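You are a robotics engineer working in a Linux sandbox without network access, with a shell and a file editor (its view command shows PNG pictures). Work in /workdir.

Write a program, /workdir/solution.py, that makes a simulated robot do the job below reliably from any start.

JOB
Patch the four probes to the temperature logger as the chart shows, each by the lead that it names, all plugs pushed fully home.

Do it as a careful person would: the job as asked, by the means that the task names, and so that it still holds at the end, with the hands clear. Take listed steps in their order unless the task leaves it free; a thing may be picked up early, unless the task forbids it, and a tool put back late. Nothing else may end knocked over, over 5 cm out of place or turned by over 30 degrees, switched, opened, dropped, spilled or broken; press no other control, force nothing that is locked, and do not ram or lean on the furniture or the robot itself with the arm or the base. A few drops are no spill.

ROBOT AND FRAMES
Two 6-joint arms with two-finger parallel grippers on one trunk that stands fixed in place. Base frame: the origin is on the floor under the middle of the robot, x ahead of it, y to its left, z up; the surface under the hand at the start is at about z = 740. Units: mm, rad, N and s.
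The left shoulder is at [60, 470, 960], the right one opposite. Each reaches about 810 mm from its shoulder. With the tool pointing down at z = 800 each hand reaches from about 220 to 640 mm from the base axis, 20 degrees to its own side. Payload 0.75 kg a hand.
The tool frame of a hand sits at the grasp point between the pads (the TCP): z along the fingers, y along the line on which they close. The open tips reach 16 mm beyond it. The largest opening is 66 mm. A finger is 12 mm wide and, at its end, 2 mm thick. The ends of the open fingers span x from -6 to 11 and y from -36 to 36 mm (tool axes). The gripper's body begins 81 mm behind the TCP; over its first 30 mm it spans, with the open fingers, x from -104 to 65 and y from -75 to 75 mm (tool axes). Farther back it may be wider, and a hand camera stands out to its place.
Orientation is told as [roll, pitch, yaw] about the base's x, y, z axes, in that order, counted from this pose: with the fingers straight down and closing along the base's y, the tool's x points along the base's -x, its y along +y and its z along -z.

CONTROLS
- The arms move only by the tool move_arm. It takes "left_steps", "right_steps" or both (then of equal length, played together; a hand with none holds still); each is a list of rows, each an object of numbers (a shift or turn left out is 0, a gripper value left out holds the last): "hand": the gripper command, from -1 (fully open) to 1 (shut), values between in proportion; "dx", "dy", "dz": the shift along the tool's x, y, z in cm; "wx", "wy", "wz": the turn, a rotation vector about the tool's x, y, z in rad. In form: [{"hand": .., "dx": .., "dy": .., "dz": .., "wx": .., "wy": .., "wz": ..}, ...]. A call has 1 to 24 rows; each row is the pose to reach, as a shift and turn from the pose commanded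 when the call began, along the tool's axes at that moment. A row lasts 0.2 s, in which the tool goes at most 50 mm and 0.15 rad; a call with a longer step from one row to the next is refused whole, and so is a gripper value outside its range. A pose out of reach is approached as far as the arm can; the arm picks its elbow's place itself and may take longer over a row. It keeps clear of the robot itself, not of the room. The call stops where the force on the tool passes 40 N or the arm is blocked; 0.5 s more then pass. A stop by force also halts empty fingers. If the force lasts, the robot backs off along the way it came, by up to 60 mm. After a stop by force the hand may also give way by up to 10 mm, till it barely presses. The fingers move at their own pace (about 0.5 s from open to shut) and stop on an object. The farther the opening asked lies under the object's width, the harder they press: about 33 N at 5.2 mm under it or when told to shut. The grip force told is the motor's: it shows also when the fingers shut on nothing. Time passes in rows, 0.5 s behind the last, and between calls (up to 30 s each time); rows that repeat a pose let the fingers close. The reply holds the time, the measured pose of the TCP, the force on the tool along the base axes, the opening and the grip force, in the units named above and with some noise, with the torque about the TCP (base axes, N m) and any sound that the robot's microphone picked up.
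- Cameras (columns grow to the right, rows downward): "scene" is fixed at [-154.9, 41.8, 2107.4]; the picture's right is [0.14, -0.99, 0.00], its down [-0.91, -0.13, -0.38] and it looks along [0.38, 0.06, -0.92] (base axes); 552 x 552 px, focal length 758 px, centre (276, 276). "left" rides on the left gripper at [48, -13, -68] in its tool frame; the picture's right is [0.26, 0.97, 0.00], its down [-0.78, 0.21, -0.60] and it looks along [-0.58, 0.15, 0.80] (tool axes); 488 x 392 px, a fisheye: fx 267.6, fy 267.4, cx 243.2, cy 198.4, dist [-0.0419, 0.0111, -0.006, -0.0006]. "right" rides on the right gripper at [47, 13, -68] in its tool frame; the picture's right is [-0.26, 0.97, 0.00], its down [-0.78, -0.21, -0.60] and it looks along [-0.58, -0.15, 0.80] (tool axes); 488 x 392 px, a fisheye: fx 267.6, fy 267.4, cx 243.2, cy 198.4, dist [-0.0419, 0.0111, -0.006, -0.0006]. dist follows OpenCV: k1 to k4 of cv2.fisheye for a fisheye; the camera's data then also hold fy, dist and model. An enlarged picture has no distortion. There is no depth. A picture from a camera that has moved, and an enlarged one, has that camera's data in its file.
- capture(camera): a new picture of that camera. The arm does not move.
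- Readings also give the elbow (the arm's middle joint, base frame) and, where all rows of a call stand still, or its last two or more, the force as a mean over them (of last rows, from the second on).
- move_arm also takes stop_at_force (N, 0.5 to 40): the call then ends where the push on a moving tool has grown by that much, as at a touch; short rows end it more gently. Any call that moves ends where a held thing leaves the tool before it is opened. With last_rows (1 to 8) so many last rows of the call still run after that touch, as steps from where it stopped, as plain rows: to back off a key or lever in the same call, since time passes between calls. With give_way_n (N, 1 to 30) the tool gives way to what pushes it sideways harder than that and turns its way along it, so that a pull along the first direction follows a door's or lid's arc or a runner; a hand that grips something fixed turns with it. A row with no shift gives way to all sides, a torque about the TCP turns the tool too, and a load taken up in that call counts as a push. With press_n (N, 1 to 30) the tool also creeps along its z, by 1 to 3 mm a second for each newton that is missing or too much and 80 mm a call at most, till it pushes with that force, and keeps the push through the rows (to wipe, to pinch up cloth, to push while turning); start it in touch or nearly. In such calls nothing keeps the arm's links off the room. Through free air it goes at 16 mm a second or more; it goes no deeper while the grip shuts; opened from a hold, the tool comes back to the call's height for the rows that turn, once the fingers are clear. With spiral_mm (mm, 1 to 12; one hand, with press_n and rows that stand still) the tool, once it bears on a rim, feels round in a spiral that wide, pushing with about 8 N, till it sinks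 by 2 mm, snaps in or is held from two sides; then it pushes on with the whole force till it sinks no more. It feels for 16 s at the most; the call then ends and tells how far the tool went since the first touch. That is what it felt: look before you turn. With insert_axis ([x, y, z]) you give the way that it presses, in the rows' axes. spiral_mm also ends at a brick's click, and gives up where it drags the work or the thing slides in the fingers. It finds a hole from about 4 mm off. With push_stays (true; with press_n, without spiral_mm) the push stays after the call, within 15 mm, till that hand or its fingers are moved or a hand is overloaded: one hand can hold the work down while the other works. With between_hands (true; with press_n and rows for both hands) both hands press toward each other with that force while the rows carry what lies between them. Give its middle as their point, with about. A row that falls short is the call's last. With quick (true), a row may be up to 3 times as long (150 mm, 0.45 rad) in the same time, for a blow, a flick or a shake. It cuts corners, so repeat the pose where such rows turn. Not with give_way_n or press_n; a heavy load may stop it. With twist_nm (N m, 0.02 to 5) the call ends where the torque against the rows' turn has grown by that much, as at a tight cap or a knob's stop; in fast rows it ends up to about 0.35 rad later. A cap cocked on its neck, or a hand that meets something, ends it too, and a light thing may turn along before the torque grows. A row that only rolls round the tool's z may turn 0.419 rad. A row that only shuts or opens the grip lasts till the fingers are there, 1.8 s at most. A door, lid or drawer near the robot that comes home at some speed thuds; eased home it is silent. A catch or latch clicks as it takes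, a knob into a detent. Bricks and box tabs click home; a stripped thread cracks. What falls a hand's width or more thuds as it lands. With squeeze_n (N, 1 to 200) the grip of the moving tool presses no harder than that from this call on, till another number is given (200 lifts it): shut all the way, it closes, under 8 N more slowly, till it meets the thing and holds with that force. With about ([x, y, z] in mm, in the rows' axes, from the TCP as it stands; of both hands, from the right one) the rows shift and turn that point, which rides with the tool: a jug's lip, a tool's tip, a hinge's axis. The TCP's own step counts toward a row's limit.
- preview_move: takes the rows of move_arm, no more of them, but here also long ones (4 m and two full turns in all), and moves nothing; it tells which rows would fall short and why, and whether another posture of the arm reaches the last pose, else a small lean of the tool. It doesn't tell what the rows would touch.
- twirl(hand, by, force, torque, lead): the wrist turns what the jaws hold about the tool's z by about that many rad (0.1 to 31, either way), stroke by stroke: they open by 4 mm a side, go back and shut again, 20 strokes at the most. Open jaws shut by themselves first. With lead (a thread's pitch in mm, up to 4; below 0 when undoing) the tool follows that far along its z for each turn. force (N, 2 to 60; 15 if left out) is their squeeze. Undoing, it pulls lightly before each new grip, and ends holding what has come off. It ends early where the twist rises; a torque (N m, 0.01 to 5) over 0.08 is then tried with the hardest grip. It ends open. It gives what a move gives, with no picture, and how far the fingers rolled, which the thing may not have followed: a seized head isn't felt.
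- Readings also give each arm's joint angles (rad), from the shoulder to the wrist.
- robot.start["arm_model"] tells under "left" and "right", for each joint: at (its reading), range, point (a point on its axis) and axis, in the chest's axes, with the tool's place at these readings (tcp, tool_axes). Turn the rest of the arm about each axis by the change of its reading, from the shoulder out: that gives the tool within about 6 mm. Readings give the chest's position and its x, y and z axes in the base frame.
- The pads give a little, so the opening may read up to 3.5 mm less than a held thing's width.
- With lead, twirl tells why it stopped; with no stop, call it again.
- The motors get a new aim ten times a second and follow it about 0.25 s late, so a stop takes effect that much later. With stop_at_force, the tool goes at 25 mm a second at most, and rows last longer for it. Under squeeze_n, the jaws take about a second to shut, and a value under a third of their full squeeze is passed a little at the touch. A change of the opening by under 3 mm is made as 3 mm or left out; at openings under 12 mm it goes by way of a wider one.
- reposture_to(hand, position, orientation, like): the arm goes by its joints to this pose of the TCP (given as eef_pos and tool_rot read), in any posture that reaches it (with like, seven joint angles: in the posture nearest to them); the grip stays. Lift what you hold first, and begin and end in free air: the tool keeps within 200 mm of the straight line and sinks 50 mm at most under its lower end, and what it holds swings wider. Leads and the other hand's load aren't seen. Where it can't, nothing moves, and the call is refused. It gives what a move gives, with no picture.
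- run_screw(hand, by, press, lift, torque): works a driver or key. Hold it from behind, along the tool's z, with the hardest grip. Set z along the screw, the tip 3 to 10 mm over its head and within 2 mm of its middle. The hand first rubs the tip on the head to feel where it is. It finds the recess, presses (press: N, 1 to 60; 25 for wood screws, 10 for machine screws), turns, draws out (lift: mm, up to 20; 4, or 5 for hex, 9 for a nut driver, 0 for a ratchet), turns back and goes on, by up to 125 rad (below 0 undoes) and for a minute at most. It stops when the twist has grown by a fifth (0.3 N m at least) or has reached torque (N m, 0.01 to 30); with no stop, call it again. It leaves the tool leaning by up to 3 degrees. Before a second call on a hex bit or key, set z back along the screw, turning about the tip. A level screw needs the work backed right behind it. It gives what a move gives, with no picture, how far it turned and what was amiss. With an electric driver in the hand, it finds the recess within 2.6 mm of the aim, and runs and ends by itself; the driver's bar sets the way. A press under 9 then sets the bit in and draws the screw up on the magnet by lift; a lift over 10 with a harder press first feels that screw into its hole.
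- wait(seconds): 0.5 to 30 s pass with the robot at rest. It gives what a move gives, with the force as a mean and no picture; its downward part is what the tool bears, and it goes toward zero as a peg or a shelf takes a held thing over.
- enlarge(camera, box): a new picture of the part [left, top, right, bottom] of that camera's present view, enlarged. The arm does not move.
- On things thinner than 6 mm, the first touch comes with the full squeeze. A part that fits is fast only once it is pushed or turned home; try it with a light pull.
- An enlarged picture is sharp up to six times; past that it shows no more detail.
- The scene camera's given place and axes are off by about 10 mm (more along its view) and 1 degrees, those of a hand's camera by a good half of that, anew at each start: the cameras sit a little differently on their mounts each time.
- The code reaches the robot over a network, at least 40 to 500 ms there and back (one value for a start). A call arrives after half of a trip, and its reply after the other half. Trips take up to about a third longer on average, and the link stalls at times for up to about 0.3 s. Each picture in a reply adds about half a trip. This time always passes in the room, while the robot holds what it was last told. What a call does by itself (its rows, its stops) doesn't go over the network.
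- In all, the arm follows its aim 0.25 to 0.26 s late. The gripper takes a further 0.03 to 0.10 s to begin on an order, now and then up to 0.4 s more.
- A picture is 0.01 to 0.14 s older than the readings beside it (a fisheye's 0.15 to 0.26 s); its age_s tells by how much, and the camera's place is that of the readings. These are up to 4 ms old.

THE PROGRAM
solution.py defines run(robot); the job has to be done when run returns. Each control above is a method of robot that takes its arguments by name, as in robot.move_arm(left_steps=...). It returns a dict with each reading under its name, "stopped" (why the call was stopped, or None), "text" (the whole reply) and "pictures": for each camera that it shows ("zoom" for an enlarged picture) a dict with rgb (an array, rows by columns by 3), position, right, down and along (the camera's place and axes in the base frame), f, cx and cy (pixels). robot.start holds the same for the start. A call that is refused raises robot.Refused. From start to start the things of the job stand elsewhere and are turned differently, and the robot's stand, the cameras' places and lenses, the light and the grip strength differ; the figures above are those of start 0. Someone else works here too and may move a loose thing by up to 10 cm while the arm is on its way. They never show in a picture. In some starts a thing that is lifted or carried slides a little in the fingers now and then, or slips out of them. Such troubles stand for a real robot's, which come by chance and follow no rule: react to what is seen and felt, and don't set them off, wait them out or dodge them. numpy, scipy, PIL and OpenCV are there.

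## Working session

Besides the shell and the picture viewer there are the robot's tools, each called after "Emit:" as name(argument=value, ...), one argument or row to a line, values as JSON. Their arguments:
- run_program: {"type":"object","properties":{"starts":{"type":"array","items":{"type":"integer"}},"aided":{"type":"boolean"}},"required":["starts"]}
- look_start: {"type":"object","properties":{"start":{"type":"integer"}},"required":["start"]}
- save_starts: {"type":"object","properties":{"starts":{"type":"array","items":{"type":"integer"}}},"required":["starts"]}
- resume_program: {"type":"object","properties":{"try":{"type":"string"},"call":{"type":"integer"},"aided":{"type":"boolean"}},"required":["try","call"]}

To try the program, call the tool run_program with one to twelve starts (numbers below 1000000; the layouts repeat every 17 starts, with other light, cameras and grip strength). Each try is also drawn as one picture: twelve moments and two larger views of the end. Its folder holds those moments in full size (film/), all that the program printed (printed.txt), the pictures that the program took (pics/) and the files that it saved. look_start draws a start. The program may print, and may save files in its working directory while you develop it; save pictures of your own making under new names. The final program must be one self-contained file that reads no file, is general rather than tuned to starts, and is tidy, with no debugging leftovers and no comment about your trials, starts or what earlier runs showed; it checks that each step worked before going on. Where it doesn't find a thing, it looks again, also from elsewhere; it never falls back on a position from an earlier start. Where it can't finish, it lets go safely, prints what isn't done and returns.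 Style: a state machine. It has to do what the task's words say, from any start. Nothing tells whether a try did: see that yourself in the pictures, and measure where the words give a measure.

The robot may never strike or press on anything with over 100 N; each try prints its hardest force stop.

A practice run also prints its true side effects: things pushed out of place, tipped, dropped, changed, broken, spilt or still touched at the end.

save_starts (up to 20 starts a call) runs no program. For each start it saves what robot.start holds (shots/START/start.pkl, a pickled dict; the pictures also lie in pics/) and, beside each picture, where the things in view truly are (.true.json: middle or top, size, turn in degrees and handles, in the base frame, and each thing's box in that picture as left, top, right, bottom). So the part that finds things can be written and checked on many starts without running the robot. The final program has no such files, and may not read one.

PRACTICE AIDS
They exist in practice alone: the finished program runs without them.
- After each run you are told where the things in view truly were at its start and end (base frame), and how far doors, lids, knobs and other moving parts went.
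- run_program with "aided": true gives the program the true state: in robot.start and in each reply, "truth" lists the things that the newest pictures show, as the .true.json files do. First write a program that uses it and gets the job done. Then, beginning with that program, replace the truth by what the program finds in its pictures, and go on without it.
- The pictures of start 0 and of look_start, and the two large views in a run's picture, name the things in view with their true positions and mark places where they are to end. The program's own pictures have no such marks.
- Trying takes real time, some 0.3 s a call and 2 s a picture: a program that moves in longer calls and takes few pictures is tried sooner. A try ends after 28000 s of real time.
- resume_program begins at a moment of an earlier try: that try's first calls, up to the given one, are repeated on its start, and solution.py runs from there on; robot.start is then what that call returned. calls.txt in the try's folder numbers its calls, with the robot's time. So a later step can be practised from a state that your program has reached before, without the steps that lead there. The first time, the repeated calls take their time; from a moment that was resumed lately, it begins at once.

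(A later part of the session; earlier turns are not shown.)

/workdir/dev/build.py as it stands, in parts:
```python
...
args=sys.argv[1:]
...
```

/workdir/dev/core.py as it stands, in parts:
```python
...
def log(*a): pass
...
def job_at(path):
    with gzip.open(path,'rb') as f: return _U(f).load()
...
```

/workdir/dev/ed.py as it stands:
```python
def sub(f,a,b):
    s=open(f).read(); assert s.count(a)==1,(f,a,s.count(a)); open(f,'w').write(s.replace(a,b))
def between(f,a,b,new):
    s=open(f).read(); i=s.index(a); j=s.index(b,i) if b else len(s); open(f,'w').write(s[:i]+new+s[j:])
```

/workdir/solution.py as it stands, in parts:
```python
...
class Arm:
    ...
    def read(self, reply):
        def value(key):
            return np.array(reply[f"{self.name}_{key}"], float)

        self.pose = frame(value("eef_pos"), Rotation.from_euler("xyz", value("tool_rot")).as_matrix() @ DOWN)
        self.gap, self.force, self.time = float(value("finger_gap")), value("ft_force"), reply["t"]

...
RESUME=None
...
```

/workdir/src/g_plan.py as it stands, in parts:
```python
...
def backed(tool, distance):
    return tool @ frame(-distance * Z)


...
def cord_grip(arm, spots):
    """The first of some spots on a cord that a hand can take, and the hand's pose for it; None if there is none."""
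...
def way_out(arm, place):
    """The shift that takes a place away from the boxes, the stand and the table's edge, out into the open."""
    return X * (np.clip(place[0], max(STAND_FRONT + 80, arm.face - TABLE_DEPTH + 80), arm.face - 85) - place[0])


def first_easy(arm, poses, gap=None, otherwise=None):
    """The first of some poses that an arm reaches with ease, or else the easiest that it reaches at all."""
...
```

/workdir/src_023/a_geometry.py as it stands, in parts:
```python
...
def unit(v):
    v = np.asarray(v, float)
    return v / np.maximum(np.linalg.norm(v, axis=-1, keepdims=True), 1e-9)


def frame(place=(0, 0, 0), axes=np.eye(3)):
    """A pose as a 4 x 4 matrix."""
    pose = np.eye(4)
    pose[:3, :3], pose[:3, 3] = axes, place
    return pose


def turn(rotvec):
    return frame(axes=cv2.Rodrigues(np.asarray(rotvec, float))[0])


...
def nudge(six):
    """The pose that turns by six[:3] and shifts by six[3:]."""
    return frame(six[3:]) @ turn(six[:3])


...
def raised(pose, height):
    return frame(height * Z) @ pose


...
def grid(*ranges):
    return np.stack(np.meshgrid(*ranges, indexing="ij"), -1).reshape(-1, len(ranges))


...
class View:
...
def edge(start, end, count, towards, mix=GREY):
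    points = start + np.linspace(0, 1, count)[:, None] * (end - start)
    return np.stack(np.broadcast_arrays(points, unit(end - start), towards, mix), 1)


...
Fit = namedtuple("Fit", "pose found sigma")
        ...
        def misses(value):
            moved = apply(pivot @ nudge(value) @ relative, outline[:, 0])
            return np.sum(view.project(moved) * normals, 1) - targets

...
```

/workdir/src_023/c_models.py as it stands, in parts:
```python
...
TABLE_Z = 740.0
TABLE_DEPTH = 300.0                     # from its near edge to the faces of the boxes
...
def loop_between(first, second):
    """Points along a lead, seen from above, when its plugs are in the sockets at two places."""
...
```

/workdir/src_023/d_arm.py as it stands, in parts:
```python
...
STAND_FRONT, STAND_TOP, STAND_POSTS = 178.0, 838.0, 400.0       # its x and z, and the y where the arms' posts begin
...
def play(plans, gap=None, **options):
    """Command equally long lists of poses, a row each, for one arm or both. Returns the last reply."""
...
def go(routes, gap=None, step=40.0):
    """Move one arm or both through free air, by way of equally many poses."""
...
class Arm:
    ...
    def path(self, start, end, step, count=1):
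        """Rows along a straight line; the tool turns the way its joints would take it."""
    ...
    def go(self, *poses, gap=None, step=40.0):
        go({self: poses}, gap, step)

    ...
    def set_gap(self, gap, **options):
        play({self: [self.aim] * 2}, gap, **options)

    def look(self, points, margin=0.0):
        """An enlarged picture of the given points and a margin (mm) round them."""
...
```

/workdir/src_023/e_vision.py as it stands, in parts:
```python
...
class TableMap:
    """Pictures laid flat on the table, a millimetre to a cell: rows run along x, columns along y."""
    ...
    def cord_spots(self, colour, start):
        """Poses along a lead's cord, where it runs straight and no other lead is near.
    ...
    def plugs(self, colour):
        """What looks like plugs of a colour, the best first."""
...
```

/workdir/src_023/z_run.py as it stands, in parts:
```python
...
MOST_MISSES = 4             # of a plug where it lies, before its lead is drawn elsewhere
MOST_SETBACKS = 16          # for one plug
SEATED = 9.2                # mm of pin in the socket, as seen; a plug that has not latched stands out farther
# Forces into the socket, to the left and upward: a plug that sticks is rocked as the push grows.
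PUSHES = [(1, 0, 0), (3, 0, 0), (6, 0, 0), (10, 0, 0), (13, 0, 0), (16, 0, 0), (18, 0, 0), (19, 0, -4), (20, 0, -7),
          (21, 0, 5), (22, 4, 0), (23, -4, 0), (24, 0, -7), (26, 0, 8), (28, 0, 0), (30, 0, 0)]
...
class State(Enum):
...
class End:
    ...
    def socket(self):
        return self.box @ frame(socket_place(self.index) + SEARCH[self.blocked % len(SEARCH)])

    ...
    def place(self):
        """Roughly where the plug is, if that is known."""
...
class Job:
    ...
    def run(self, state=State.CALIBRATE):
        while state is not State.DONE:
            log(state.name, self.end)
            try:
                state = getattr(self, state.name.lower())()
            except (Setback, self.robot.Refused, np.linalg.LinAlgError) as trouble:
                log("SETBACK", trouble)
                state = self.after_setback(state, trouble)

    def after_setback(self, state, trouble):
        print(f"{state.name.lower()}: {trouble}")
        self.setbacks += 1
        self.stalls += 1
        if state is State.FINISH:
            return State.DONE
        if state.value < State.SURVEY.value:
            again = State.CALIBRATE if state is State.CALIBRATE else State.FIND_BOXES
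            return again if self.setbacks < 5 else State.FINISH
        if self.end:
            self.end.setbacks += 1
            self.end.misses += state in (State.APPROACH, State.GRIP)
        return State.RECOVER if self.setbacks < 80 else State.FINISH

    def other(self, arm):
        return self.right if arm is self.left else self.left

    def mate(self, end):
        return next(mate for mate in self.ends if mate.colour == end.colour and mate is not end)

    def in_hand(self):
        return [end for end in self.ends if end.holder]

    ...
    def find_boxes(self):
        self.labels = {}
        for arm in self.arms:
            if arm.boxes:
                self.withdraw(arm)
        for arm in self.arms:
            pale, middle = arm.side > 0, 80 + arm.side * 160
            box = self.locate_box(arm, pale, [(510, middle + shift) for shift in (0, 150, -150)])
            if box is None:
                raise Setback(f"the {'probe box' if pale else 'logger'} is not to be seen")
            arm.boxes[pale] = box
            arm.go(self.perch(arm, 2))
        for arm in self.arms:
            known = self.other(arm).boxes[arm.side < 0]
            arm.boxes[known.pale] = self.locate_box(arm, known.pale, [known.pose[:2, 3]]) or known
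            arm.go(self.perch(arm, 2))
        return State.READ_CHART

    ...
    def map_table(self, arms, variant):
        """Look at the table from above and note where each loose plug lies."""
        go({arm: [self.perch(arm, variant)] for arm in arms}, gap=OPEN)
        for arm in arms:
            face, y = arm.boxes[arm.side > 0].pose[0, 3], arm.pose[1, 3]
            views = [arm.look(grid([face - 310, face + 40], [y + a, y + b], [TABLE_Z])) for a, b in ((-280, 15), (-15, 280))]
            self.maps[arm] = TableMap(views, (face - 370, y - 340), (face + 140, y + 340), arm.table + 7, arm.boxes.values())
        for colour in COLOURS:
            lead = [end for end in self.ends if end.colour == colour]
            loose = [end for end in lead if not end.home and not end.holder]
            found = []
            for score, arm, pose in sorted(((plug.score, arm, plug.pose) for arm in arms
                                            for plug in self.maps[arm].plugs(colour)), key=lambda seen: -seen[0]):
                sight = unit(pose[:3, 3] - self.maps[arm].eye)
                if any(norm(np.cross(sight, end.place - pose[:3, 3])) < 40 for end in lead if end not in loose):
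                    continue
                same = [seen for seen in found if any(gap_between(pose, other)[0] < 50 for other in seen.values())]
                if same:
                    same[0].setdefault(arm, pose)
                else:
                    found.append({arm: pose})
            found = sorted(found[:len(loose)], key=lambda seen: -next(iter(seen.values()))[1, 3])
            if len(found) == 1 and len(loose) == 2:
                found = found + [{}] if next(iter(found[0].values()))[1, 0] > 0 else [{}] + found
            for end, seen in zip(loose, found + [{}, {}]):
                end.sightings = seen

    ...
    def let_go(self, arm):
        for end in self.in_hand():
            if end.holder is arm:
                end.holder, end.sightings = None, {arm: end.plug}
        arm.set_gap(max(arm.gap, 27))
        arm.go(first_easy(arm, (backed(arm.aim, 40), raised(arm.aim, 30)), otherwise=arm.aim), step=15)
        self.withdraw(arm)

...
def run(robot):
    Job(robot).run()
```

```bash
cd /workdir; cat > /tmp/e4.py <<'EOF'
import sys; sys.path.insert(0,'/workdir/dev')
from ed import *
between('src/g_plan.py','def way_out','def first_easy','''def way_out(arm, place, room=85.0):
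    """The shift that takes a place so far (mm) from the boxes, but not up to the stand or the table's edge."""
    return X * (max(min(place[0], arm.face - room), STAND_FRONT + 80, arm.face - TABLE_DEPTH + 80) - place[0])


''')
between('src/z_run.py','    def lift(self)','    # ---- putting a plug in','''    def would_hook(self, end):
        """Whether a held plug's cord runs close under a seated plug that it has to be carried past."""
        here, there = end.place, self.mate(end).place
        if there is None:
            return False
        for x, y, _ in (other.socket[:3, 3] for other in self.ends if other.home and other.colour != end.colour):
            share = (y - here[1]) / (there[1] - here[1])
            if (y - here[1]) * (end.socket[1, 3] - y) > 0 and here[0] + share * (there[0] - here[0]) > x - 130:
                return True
        return False

    def lift(self):
        """Raise the held plugs clear of the boxes and the stand, and draw their cord out from under other leads."""
        held, routes = self.in_hand(), {}
        low = [end for end in held if end.plug[2, 3] < end.holder.floor + 25]
        room = 220 if any(self.would_hook(end) for end in low) else 85
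        for end in held:
            arm, plug = end.holder, end.plug
            away, first, rises = way_out(arm, plug[:3, 3], room), arm.aim, [np.zeros(3)]
            if end in low:
                slack = -6 * plug[:3, 0]
                starts = [frame(shift) @ backed(arm.aim, back) for shift in (slack, 0 * X) for back in (25, 12)]
                first = first_easy(arm, starts + [raised(arm.aim, 15), frame(15 * (unit(away) + Z)) @ arm.aim])
                rises = [slack + 45 * Z, slack + 25 * Z]
            outs = [frame(share * away + rise) @ first for share in (1, 0.6) for rise in rises]
            routes[arm] = [first, first_easy(arm, outs + [first], otherwise=first)]
        log("room", room)
        if routes:
            go(routes, step=15)
        return State.BRING

''')
EOF
python3 /tmp/e4.py; grep -n "def unit" -A4 src/a_geometry.py; cat > dev/t39.py <<'EOF'
from core import *
for d in sorted(glob.glob('/workdir/runs/02[13]_*')):
    out=[]
    for f in sorted(glob.glob(d+'/states/*_lift.pkl'),key=lambda s:int(s.split('/')[-1].split('_')[0])):
        n=int(f.split('/')[-1].split('_')[0]); job=job_at(f)
        low=[e for e in job.in_hand() if e.plug[2,3]<e.holder.floor+25]
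        if low: out.append(f"{n}{low[0].colour[0]}{len(low)}"+('*'+str([int(e.holder.face-e.place[0]) for e in low]) if any(job.would_hook(e) for e in low) else ''))
    print(d[14:],*out)
EOF
python3 dev/t39.py
```

```text
7:def unit(v):
8-    v = np.asarray(v, float)
9-    return v / np.maximum(np.linalg.norm(v, axis=-1, keepdims=True), 1e-9)
10-
11-
021_start1 73b2 150g2*[140, 75] 344y2*[70, 142] 424r2
021_start13
021_start16 70g2 173r2 272y2 347b2*[107, 92]
021_start3 72b2 192b1 263y2 336r2 413g2
021_start4 85y1 203b2 242b1 316y2*[117, 116] 394r2 465g2
021_start7 75b2 119b2 198g2*[116, 143] 273r2 400y2
021_start8 123r2 169r1 222b2*[73, 46] 301y2 348y1 399g2*[164, 112]
021_start9 71g2 170b2 282r2 369y2
023_start13 95b2 217y2*[80, 98] 293g2*[117, 144] 341g1 390r2 436r1
023_start17 79y1 117y2 221g2*[90, 173] 323b2 428r2
023_start19 120r2 226g2*[154, 68] 302y2 379b2
023_start22 74g2 149r2 252y2 386b2*[74, 106]
023_start23 102y2 147y1 202g2 277r2 323r1 389b2
023_start27 72y2 149b2 251r2 331g2
023_start28 73y2 140y1 199r2 244r1*[100] 318g2*[60, 113] 393b2
023_start29 70y2 144r2 218g2*[77, 188] 344b2*[2, 81] 499y1*[105]
023_start31 75b2 120b1 174y2 248g2 330r2
023_start32 165b2 238y2 315g2 389r2
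```

```bash
cd /workdir; sed -i 's/(there\[0\] - here\[0\]) > x - 130/(there[0] - here[0]) > x - 90/' src/z_run.py; python3 dev/t39.py | grep '\*'; cat > dev/exp9.py <<'EOF'
def resumed(job):
    for end in job.ends: end.blocked=getattr(end,'blocked',0)
    job.run(State[os.path.basename(RESUME)[:-4].split('_',1)[1].upper()])
EOF
python3 dev/build.py runs/023_start29/states/344_lift.pkl
```

```text
021_start8 123r2 169r1 222b2*[73, 46] 301y2 348y1 399g2
023_start13 95b2 217y2*[80, 98] 293g2 341g1 390r2 436r1
023_start22 74g2 149r2 252y2 386b2*[74, 106]
023_start28 73y2 140y1 199r2 244r1*[100] 318g2*[60, 113] 393b2
023_start29 70y2 144r2 218g2 344b2*[2, 81] 499y1
```

Emit:
resume_program(
  try="023_start29",
  call=344,
  aided=true,
)

```text
start 29: the program ran to its end; ended at 536 s after 87 calls; force stops 0; side effects: none; picture: runs/024_start29/film.png
truly, at the start (base frame, mm): yellow lead middle [413.0, 72.0, 743.0]; yellow plug middle [407.0, 341.0, 747.0], turned -87.0 degrees; yellow plug middle [418.0, -197.0, 747.0], turned 7.0 degrees; red lead middle [372.0, -35.0, 744.0]; red plug middle [365.0, 233.0, 747.0], turned -31.0 degrees; red plug middle [383.0, -304.0, 747.0], turned -127.0 degrees; blue lead middle [493.0, 102.0, 743.0]; blue plug middle [531.0, 369.0, 747.0], turned -34.0 degrees; blue plug middle [455.0, -165.0, 747.0], turned -124.0 degrees; green lead middle [404.0, 142.0, 743.0]; green plug middle [458.0, 406.0, 747.0], turned 83.0 degrees; green plug middle [348.0, -122.0, 747.0], turned 39.0 degrees
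truly, at the end (base frame, mm): yellow lead middle [429.0, 56.0, 756.0]; yellow plug middle [518.0, 259.0, 785.0], turned -106.0 degrees; yellow plug middle [518.0, -143.0, 784.0], turned 179.0 degrees; red lead middle [388.0, 99.0, 759.0]; red plug middle [518.0, 203.0, 785.0], turned -44.0 degrees; red plug middle [518.0, -31.0, 785.0], turned -94.0 degrees; blue lead middle [415.0, -47.0, 767.0]; blue plug middle [518.0, 147.0, 785.0], turned -149.0 degrees; blue plug middle [518.0, -199.0, 785.0], turned 45.0 degrees; green lead middle [384.0, 17.0, 758.0]; green plug middle [518.0, 91.0, 785.0], turned -41.0 degrees; green plug middle [518.0, -87.0, 785.0], turned 5.0 degrees
all eight plugs are home
```

```bash
cd /workdir; cat src/a_geometry.py; python3 dev/build.py final; awk 'length>120{print FILENAME": "FNR": "length}' solution.py; python3 -m pyflakes solution.py 2>&1 | head; python3 - <<'EOF'
import ast,re,collections
s=open('/workdir/solution.py').read(); t=ast.parse(s)
names=set()
for n in ast.walk(t):
    if isinstance(n,(ast.FunctionDef,ast.ClassDef)): names.add(n.name)
    if isinstance(n,ast.Assign):
        for x in ast.walk(n.targets[0]):
            if isinstance(x,ast.Name): names.add(x.id)
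            if isinstance(x,ast.Attribute): names.add(x.attr)
    if isinstance(n,(ast.Import,ast.ImportFrom)):
        for a in n.names: names.add(a.asname or a.name)
print([n for n in names if len(re.findall(r'\b'+n+r'\b',s))<2])
for f in ast.walk(t):
    if isinstance(f,ast.FunctionDef):
        st={x.id for x in ast.walk(f) if isinstance(x,ast.Name) and isinstance(x.ctx,ast.Store)}|{a.arg for a in f.args.args}|({f.args.kwarg.arg} if f.args.kwarg else set())
        ld={x.id for x in ast.walk(f) if isinstance(x,ast.Name) and isinstance(x.ctx,ast.Load)}
        if st-ld-{'_','self'}: print(f.name,st-ld-{'_','self'})
EOF
wc solution.py
```

```text
# --------------------------------------------------------------------------- geometry

X, Y, Z = np.eye(3)
GREY = np.ones(3) / 3


def unit(v):
    v = np.asarray(v, float)
    return v / np.maximum(np.linalg.norm(v, axis=-1, keepdims=True), 1e-9)


def frame(place=(0, 0, 0), axes=np.eye(3)):
    """A pose as a 4 x 4 matrix."""
    pose = np.eye(4)
    pose[:3, :3], pose[:3, 3] = axes, place
    return pose


def turn(rotvec):
    return frame(axes=cv2.Rodrigues(np.asarray(rotvec, float))[0])


def rotvec(pose):
    return Rotation.from_matrix(pose[:3, :3]).as_rotvec()


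def nudge(six):
    """The pose that turns by six[:3] and shifts by six[3:]."""
    return frame(six[3:]) @ turn(six[:3])


def apply(pose, points):
    return np.asarray(points, float) @ pose[:3, :3].T + pose[:3, 3]


def gap_between(a, b):
    """Distance and angle between two poses."""
    return norm(a[:3, 3] - b[:3, 3]), norm(rotvec(inv(a) @ b))


def raised(pose, height):
    return frame(height * Z) @ pose


def heading(pose):
    return np.arctan2(pose[1, 0], pose[0, 0])


def wrapped(angle, about=0.0):
    """The same angle, within half a turn of another."""
    return (angle - about + np.pi) % (2 * np.pi) - np.pi + about


def grid(*ranges):
    return np.stack(np.meshgrid(*ranges, indexing="ij"), -1).reshape(-1, len(ranges))


# --------------------------------------------------------------------------- pictures

class View:
    """A picture and the pose of its camera; fix corrects that pose in the camera's own axes."""

    def __init__(self, picture, fix=np.eye(4)):
        axes = np.stack([picture[key] for key in ("right", "down", "along")], 1)
        self.pose = frame(picture["position"], Rotation.from_matrix(axes).as_matrix()) @ fix
        self.focal = np.array([picture["f"], picture.get("fy", picture["f"])])
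        self.centre = np.array([picture["cx"], picture["cy"]]) - 0.5
        self.dist = picture.get("dist") if picture.get("model") == "fisheye" else None
        self.rgb = np.asarray(picture.get("rgb", np.zeros((1, 1, 3))), np.float32)

    @property
    def eye(self):
        return self.pose[:3, 3]

    def project(self, points):
        local = (np.asarray(points, float) - self.eye) @ self.pose[:3, :3]
        if self.dist is None:
            flat = local[..., :2] / np.maximum(local[..., 2:], 1e-3)
        else:
            radius = np.maximum(norm(local[..., :2], axis=-1, keepdims=True), 1e-9)
            angle = np.minimum(np.arctan2(radius, local[..., 2:]), 1.5)
            bent = angle * (1 + sum(k * angle ** (2 * i + 2) for i, k in enumerate(self.dist)))
            flat = local[..., :2] * bent / radius
        return flat * self.focal + self.centre

    def rays(self, pixels):
        """Directions through pixels of an enlarged (undistorted) picture."""
        flat = (np.asarray(pixels, float) - self.centre) / self.focal
        return unit(np.concatenate([flat, np.ones_like(flat[..., :1])], -1)) @ self.pose[:3, :3].T

    def holds(self, pixels, margin=1.0):
        size = np.array(self.rgb.shape[1::-1]) - 1
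        return np.all((pixels >= margin) & (pixels <= size - margin), -1)


def sample(image, pixels):
    """Bilinear values of a colour image."""
    where = [pixels[..., 1], pixels[..., 0]]
    return np.stack([map_coordinates(image[..., k], where, order=1, mode="nearest") for k in range(3)], -1)


def smooth(image, sigma):
    return cv2.GaussianBlur(np.ascontiguousarray(image, np.float32), (0, 0), sigma)


# An outline is an array of samples, each a point, a tangent, the way in which the picture rises
# across the edge, and the mix of red, green and blue that rises.

def edge(start, end, count, towards, mix=GREY):
    points = start + np.linspace(0, 1, count)[:, None] * (end - start)
    return np.stack(np.broadcast_arrays(points, unit(end - start), towards, mix), 1)


def ring(centre, radius, outward, count, mix=GREY):
    """A circle about the x axis; the picture rises outward (1) or inward (-1)."""
    angles = np.arange(count) * 2 * np.pi / count
    spokes = np.outer(np.cos(angles), Y) + np.outer(np.sin(angles), Z)
    return np.stack(np.broadcast_arrays(centre + radius * spokes, np.cross(X, spokes), outward * spokes, mix), 1)


def project_outline(view, pose, outline):
    """Pixels of an outline, and there the unit normals that point to its brighter side."""
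    points, tangents, towards = outline[:, 0], outline[:, 1], outline[:, 2]
    pixels, ahead, beside = view.project(apply(pose, [points, points + 0.1 * tangents, points + 0.1 * towards]))
    normals = unit((ahead - pixels)[:, ::-1] * [1, -1])
    return pixels, normals * np.sign(np.sum(normals * (beside - pixels), 1))[:, None]


def find_edges(image, pixels, normals, mixes, reach):
    """Along each normal, the offset to the best rising edge and its steepness."""
    steps = np.arange(-np.ceil(reach) - 1.5, np.ceil(reach) + 1.6, 0.5)
    profile = np.sum(sample(image, pixels[:, None] + steps[:, None] * normals[:, None]) * mixes[:, None], -1)
    slope, steps = profile[:, 2:] - profile[:, :-2], steps[1:-1]
    inner = slope[:, 1:-1]
    peak = (inner >= slope[:, :-2]) & (inner >= slope[:, 2:])
    best = np.argmax(np.where(peak, inner, 0) * np.exp(-0.5 * (steps[1:-1] / reach) ** 2), 1)
    rows = np.arange(len(best))
    before, at, after = (slope[rows, best + k] for k in range(3))
    shift = np.clip(0.5 * (before - after) / np.minimum(before - 2 * at + after, -1e-6), -1, 1)
    return steps[best + 1] + 0.5 * shift, np.where(peak[rows, best], at, 0)


Fit = namedtuple("Fit", "pose found sigma")


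def fit_outline(view, image, outline_at, guess, pivot, spread, reaches, start=None, faint=0.25):
    """Move a model till its outline lies on the image's edges.

    The pose may differ from guess by about spread (turns, then shifts, in the pivot's axes).
    Returns the pose, which outline samples met an edge, and the spread that is left.
    """
    spread = np.asarray(spread, float)
    relative = inv(pivot) @ guess
    offset = np.eye(4) if start is None else inv(pivot) @ start @ inv(relative)
    six = np.r_[rotvec(offset), offset[:3, 3]]
    steps = np.diag([1e-4] * 3 + [1e-2] * 3)
    for reach in reaches:
        pose = pivot @ nudge(six) @ relative
        outline = outline_at(pose)
        if len(outline) < 8:
            return Fit(pose, np.zeros(1, bool), spread)
        pixels, normals = project_outline(view, pose, outline)
        offsets, steepness = find_edges(image, pixels, normals, outline[:, 3], reach)
        steepness *= view.holds(pixels, 3)
        usable = steepness > max(faint * np.percentile(steepness, 85), 1.0)
        targets = np.sum(pixels * normals, 1) + offsets

        def misses(value):
            moved = apply(pivot @ nudge(value) @ relative, outline[:, 0])
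            return np.sum(view.project(moved) * normals, 1) - targets

        for scale in (reach, reach / 2, reach / 3, reach / 3):
            miss = misses(six)
            slopes = np.stack([(misses(six + step) - miss) / step.sum() for step in steps], 1)
            weights = usable / (1 + (miss / scale) ** 2) ** 2 / (0.8 + 0.4 * reach) ** 2
            normal = slopes.T @ (slopes * weights[:, None]) + np.diag(spread ** -2.0)
            six = six - np.linalg.solve(normal, slopes.T @ (weights * miss) + six / spread ** 2)
    found = usable & (np.abs(misses(six)) < 1.0)
    return Fit(pivot @ nudge(six) @ relative, found, np.sqrt(np.diag(inv(normal))))


def best_shift(view, image, outline, pose, shifts, width):
    """Of some shifts in the base frame, the one that lays the outline on the best edges: score and pose."""
    _, normals = project_outline(view, pose, outline)
    pixels = view.project(apply(pose, outline[:, 0]) + shifts[:, None])
    soft = smooth(image, 0.6 * width)
    rise = sample(soft, pixels + width * normals) - sample(soft, pixels - width * normals)
    rise = np.sum(rise * outline[:, 3], -1)
    scores = np.mean(np.sign(rise) * np.sqrt(np.abs(rise)) * view.holds(pixels), 1)
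    return scores.max(), frame(shifts[np.argmax(scores)]) @ pose
solution.py: 1500: 125
solution.py: 1501: 125
solution.py: 1546: 121
solution.py: 1624: 122
solution.py: 1875: 122
python3.13: No module named pyflakes
['approach', 'finish', 'regrip', 'lift', 'calibrate', '__str__', 'align', 'recover', 'release', 'survey', 'find_boxes', 'measure_sockets', 'lay_down']
map_table {'score'}
 1973 12549 97931 solution.py
```

```bash
cd /workdir; grep -n "sigma\|faint\|set_gap(\|options" src/*.py | cut -c1-150; awk 'length>120 && !/log\(/{print FILENAME": "FNR": "$0}' src/*.py
```

```text
src/a_geometry.py:102:def smooth(image, sigma):
src/a_geometry.py:103:    return cv2.GaussianBlur(np.ascontiguousarray(image, np.float32), (0, 0), sigma)
src/a_geometry.py:143:Fit = namedtuple("Fit", "pose found sigma")
src/a_geometry.py:146:def fit_outline(view, image, outline_at, guess, pivot, spread, reaches, start=None, faint=0.25):
src/a_geometry.py:165:        usable = steepness > max(faint * np.percentile(steepness, 85), 1.0)
src/d_arm.py:20:def play(plans, gap=None, **options):
src/d_arm.py:25:        reply = arms[0].robot.move_arm(**{f"{arm.name}_steps": arm.rows(parts[arm], gap) for arm in arms}, **options)
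src/d_arm.py:198:    def set_gap(self, gap, **options):
src/d_arm.py:199:        play({self: [self.aim] * 2}, gap, **options)
src/z_run.py:407:        arm.set_gap(grip.gap)
src/z_run.py:419:            arm.set_gap(grip.snug)
src/z_run.py:423:        arm.set_gap(0)
src/z_run.py:606:        arm.set_gap(28)
src/z_run.py:656:        arm.set_gap(0)
src/z_run.py:671:        arm.set_gap(max(arm.gap, 27))
src/z_run.py:727:        arm.set_gap(28)
src/z_run.py:731:        arm.set_gap(0)
src/z_run.py: 255:             views = [arm.look(grid([face - 310, face + 40], [y + a, y + b], [TABLE_Z])) for a, b in ((-280, 15), (-15, 280))]
src/z_run.py: 256:             self.maps[arm] = TableMap(views, (face - 370, y - 340), (face + 140, y + 340), arm.table + 7, arm.boxes.values())
src/z_run.py: 301:         return loop_between(*(arm.boxes[end.pale].socket(end.index)[:3, 3] for end in self.ends if end.colour == colour))
src/z_run.py: 382:         seen = TableMap([view], plug[:2, 3] - 110, plug[:2, 3] + 110, plug[2, 3], arm.boxes.values(), 6).plugs(end.colour)
src/z_run.py: 646:             grip = cord_grip(arm, sorted(close.cord_spots(end.colour, start), key=lambda spot: norm(spot[:3, 3] - place)))
```

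```bash
cd /workdir; cat > /tmp/e5.py <<'EOF'
import sys; sys.path.insert(0,'/workdir/dev')
from ed import *
f='src/a_geometry.py'
sub(f,'"pose found sigma"','"pose found"')
sub(f,', start=None, faint=0.25):',', start=None):')
sub(f,'max(faint * np.percentile','max(0.25 * np.percentile')
sub(f,'Returns the pose, which outline samples met an edge, and the spread that is left.','Returns the pose, and which outline samples met an edge.')
sub(f,'Fit(pose, np.zeros(1, bool), spread)','Fit(pose, np.zeros(1, bool))')
sub(f,'''    found = usable & (np.abs(misses(six)) < 1.0)
    return Fit(pivot @ nudge(six) @ relative, found, np.sqrt(np.diag(inv(normal))))''','''    return Fit(pivot @ nudge(six) @ relative, usable & (np.abs(misses(six)) < 1.0))''')
sub(f,'np.maximum(np.linalg.norm(v,','np.maximum(norm(v,')
sub(f,'''def turn(rotvec):
    return frame(axes=cv2.Rodrigues(np.asarray(rotvec, float))[0])''','''def turn(vector):
    return frame(axes=cv2.Rodrigues(np.asarray(vector, float))[0])''')
f='src/d_arm.py'
sub(f,'def play(plans, gap=None, **options):','def play(plans, gap=None):')
sub(f,'for arm in arms}, **options)','for arm in arms})')
sub(f,'def set_gap(self, gap, **options):','def set_gap(self, gap):')
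sub(f,'* 2}, gap, **options)','* 2}, gap)')
f='src/z_run.py'
sub(f,'''            views = [arm.look(grid([face - 310, face + 40], [y + a, y + b], [TABLE_Z])) for a, b in ((-280, 15), (-15, 280))]
            self.maps[arm] = TableMap(views, (face - 370, y - 340), (face + 140, y + 340), arm.table + 7, arm.boxes.values())
''','''            views = [arm.look(grid([face - 310, face + 40], y + half, [TABLE_Z]))
                     for half in np.array([(-280, 15), (-15, 280)])]
            self.maps[arm] = TableMap(views, (face - 370, y - 340), (face + 140, y + 340), arm.table + 7,
                                      arm.boxes.values())
''')
sub(f,'''            for score, arm, pose in sorted(((plug.score, arm, plug.pose) for arm in arms
                                            for plug in self.maps[arm].plugs(colour)), key=lambda seen: -seen[0]):
''','''            plugs = [(arm, plug) for arm in arms for plug in self.maps[arm].plugs(colour)]
            for arm, (pose, _) in sorted(plugs, key=lambda seen: -seen[1].score):
''')
sub(f,'''        return loop_between(*(arm.boxes[end.pale].socket(end.index)[:3, 3] for end in self.ends if end.colour == colour))
''','''        sockets = [arm.boxes[end.pale].socket(end.index) for end in self.ends if end.colour == colour]
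        return loop_between(sockets[0][:3, 3], sockets[1][:3, 3])
''')
sub(f,'''        seen = TableMap([view], plug[:2, 3] - 110, plug[:2, 3] + 110, plug[2, 3], arm.boxes.values(), 6).plugs(end.colour)
''','''        nearby = TableMap([view], plug[:2, 3] - 110, plug[:2, 3] + 110, plug[2, 3], arm.boxes.values(), 6)
        seen = nearby.plugs(end.colour)
''')
sub(f,'''            grip = cord_grip(arm, sorted(close.cord_spots(end.colour, start), key=lambda spot: norm(spot[:3, 3] - place)))
''','''            spots = close.cord_spots(end.colour, start)
            grip = cord_grip(arm, sorted(spots, key=lambda spot: norm(spot[:3, 3] - place)))
''')
sub(f,'''            except (Setback, self.robot.Refused, np.linalg.LinAlgError) as trouble:
''','''            except (Setback, self.robot.Refused, *BAD_PICTURE) as trouble:
''')
sub(f,'''MOST_SETBACKS = 16          # for one plug
''','''MOST_SETBACKS = 16          # for one plug
GIVE_UP = 80                # setbacks in all
BAD_PICTURE = (ValueError, IndexError, cv2.error)       # what a fit raises where a picture holds nothing to fit
''')
sub(f,'''        return State.RECOVER if self.setbacks < 80 else State.FINISH
''','''        if self.setbacks >= GIVE_UP:        # what the hands hold is then laid down
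            for end in self.ends:
                end.setbacks = MOST_SETBACKS
        return State.RECOVER if self.setbacks < GIVE_UP + 6 else State.FINISH
''')
sub(f,'''        for arm in self.arms:
            if arm.aim[2, 3] < 1000:
                self.let_go(arm)
        return State.DONE
''','''        for arm in self.arms:
            if arm.aim[2, 3] < 1000:
                try:
                    self.let_go(arm)
                except (Setback, self.robot.Refused) as trouble:
                    print(f"not done: drawing back the {arm.name} hand ({trouble})")
        return State.DONE
''')
sub(f,'''        if state is State.FINISH:
            return State.DONE
''','''        if state is State.FINISH:
            return State.DONE
''')
EOF
python3 /tmp/e5.py; python3 dev/build.py; rm -rf src_025; cp -r src src_025; python3 dev/t39.py | head -2
```

```text
021_start1 73b2 150g2 344y2 424r2
021_start13
```

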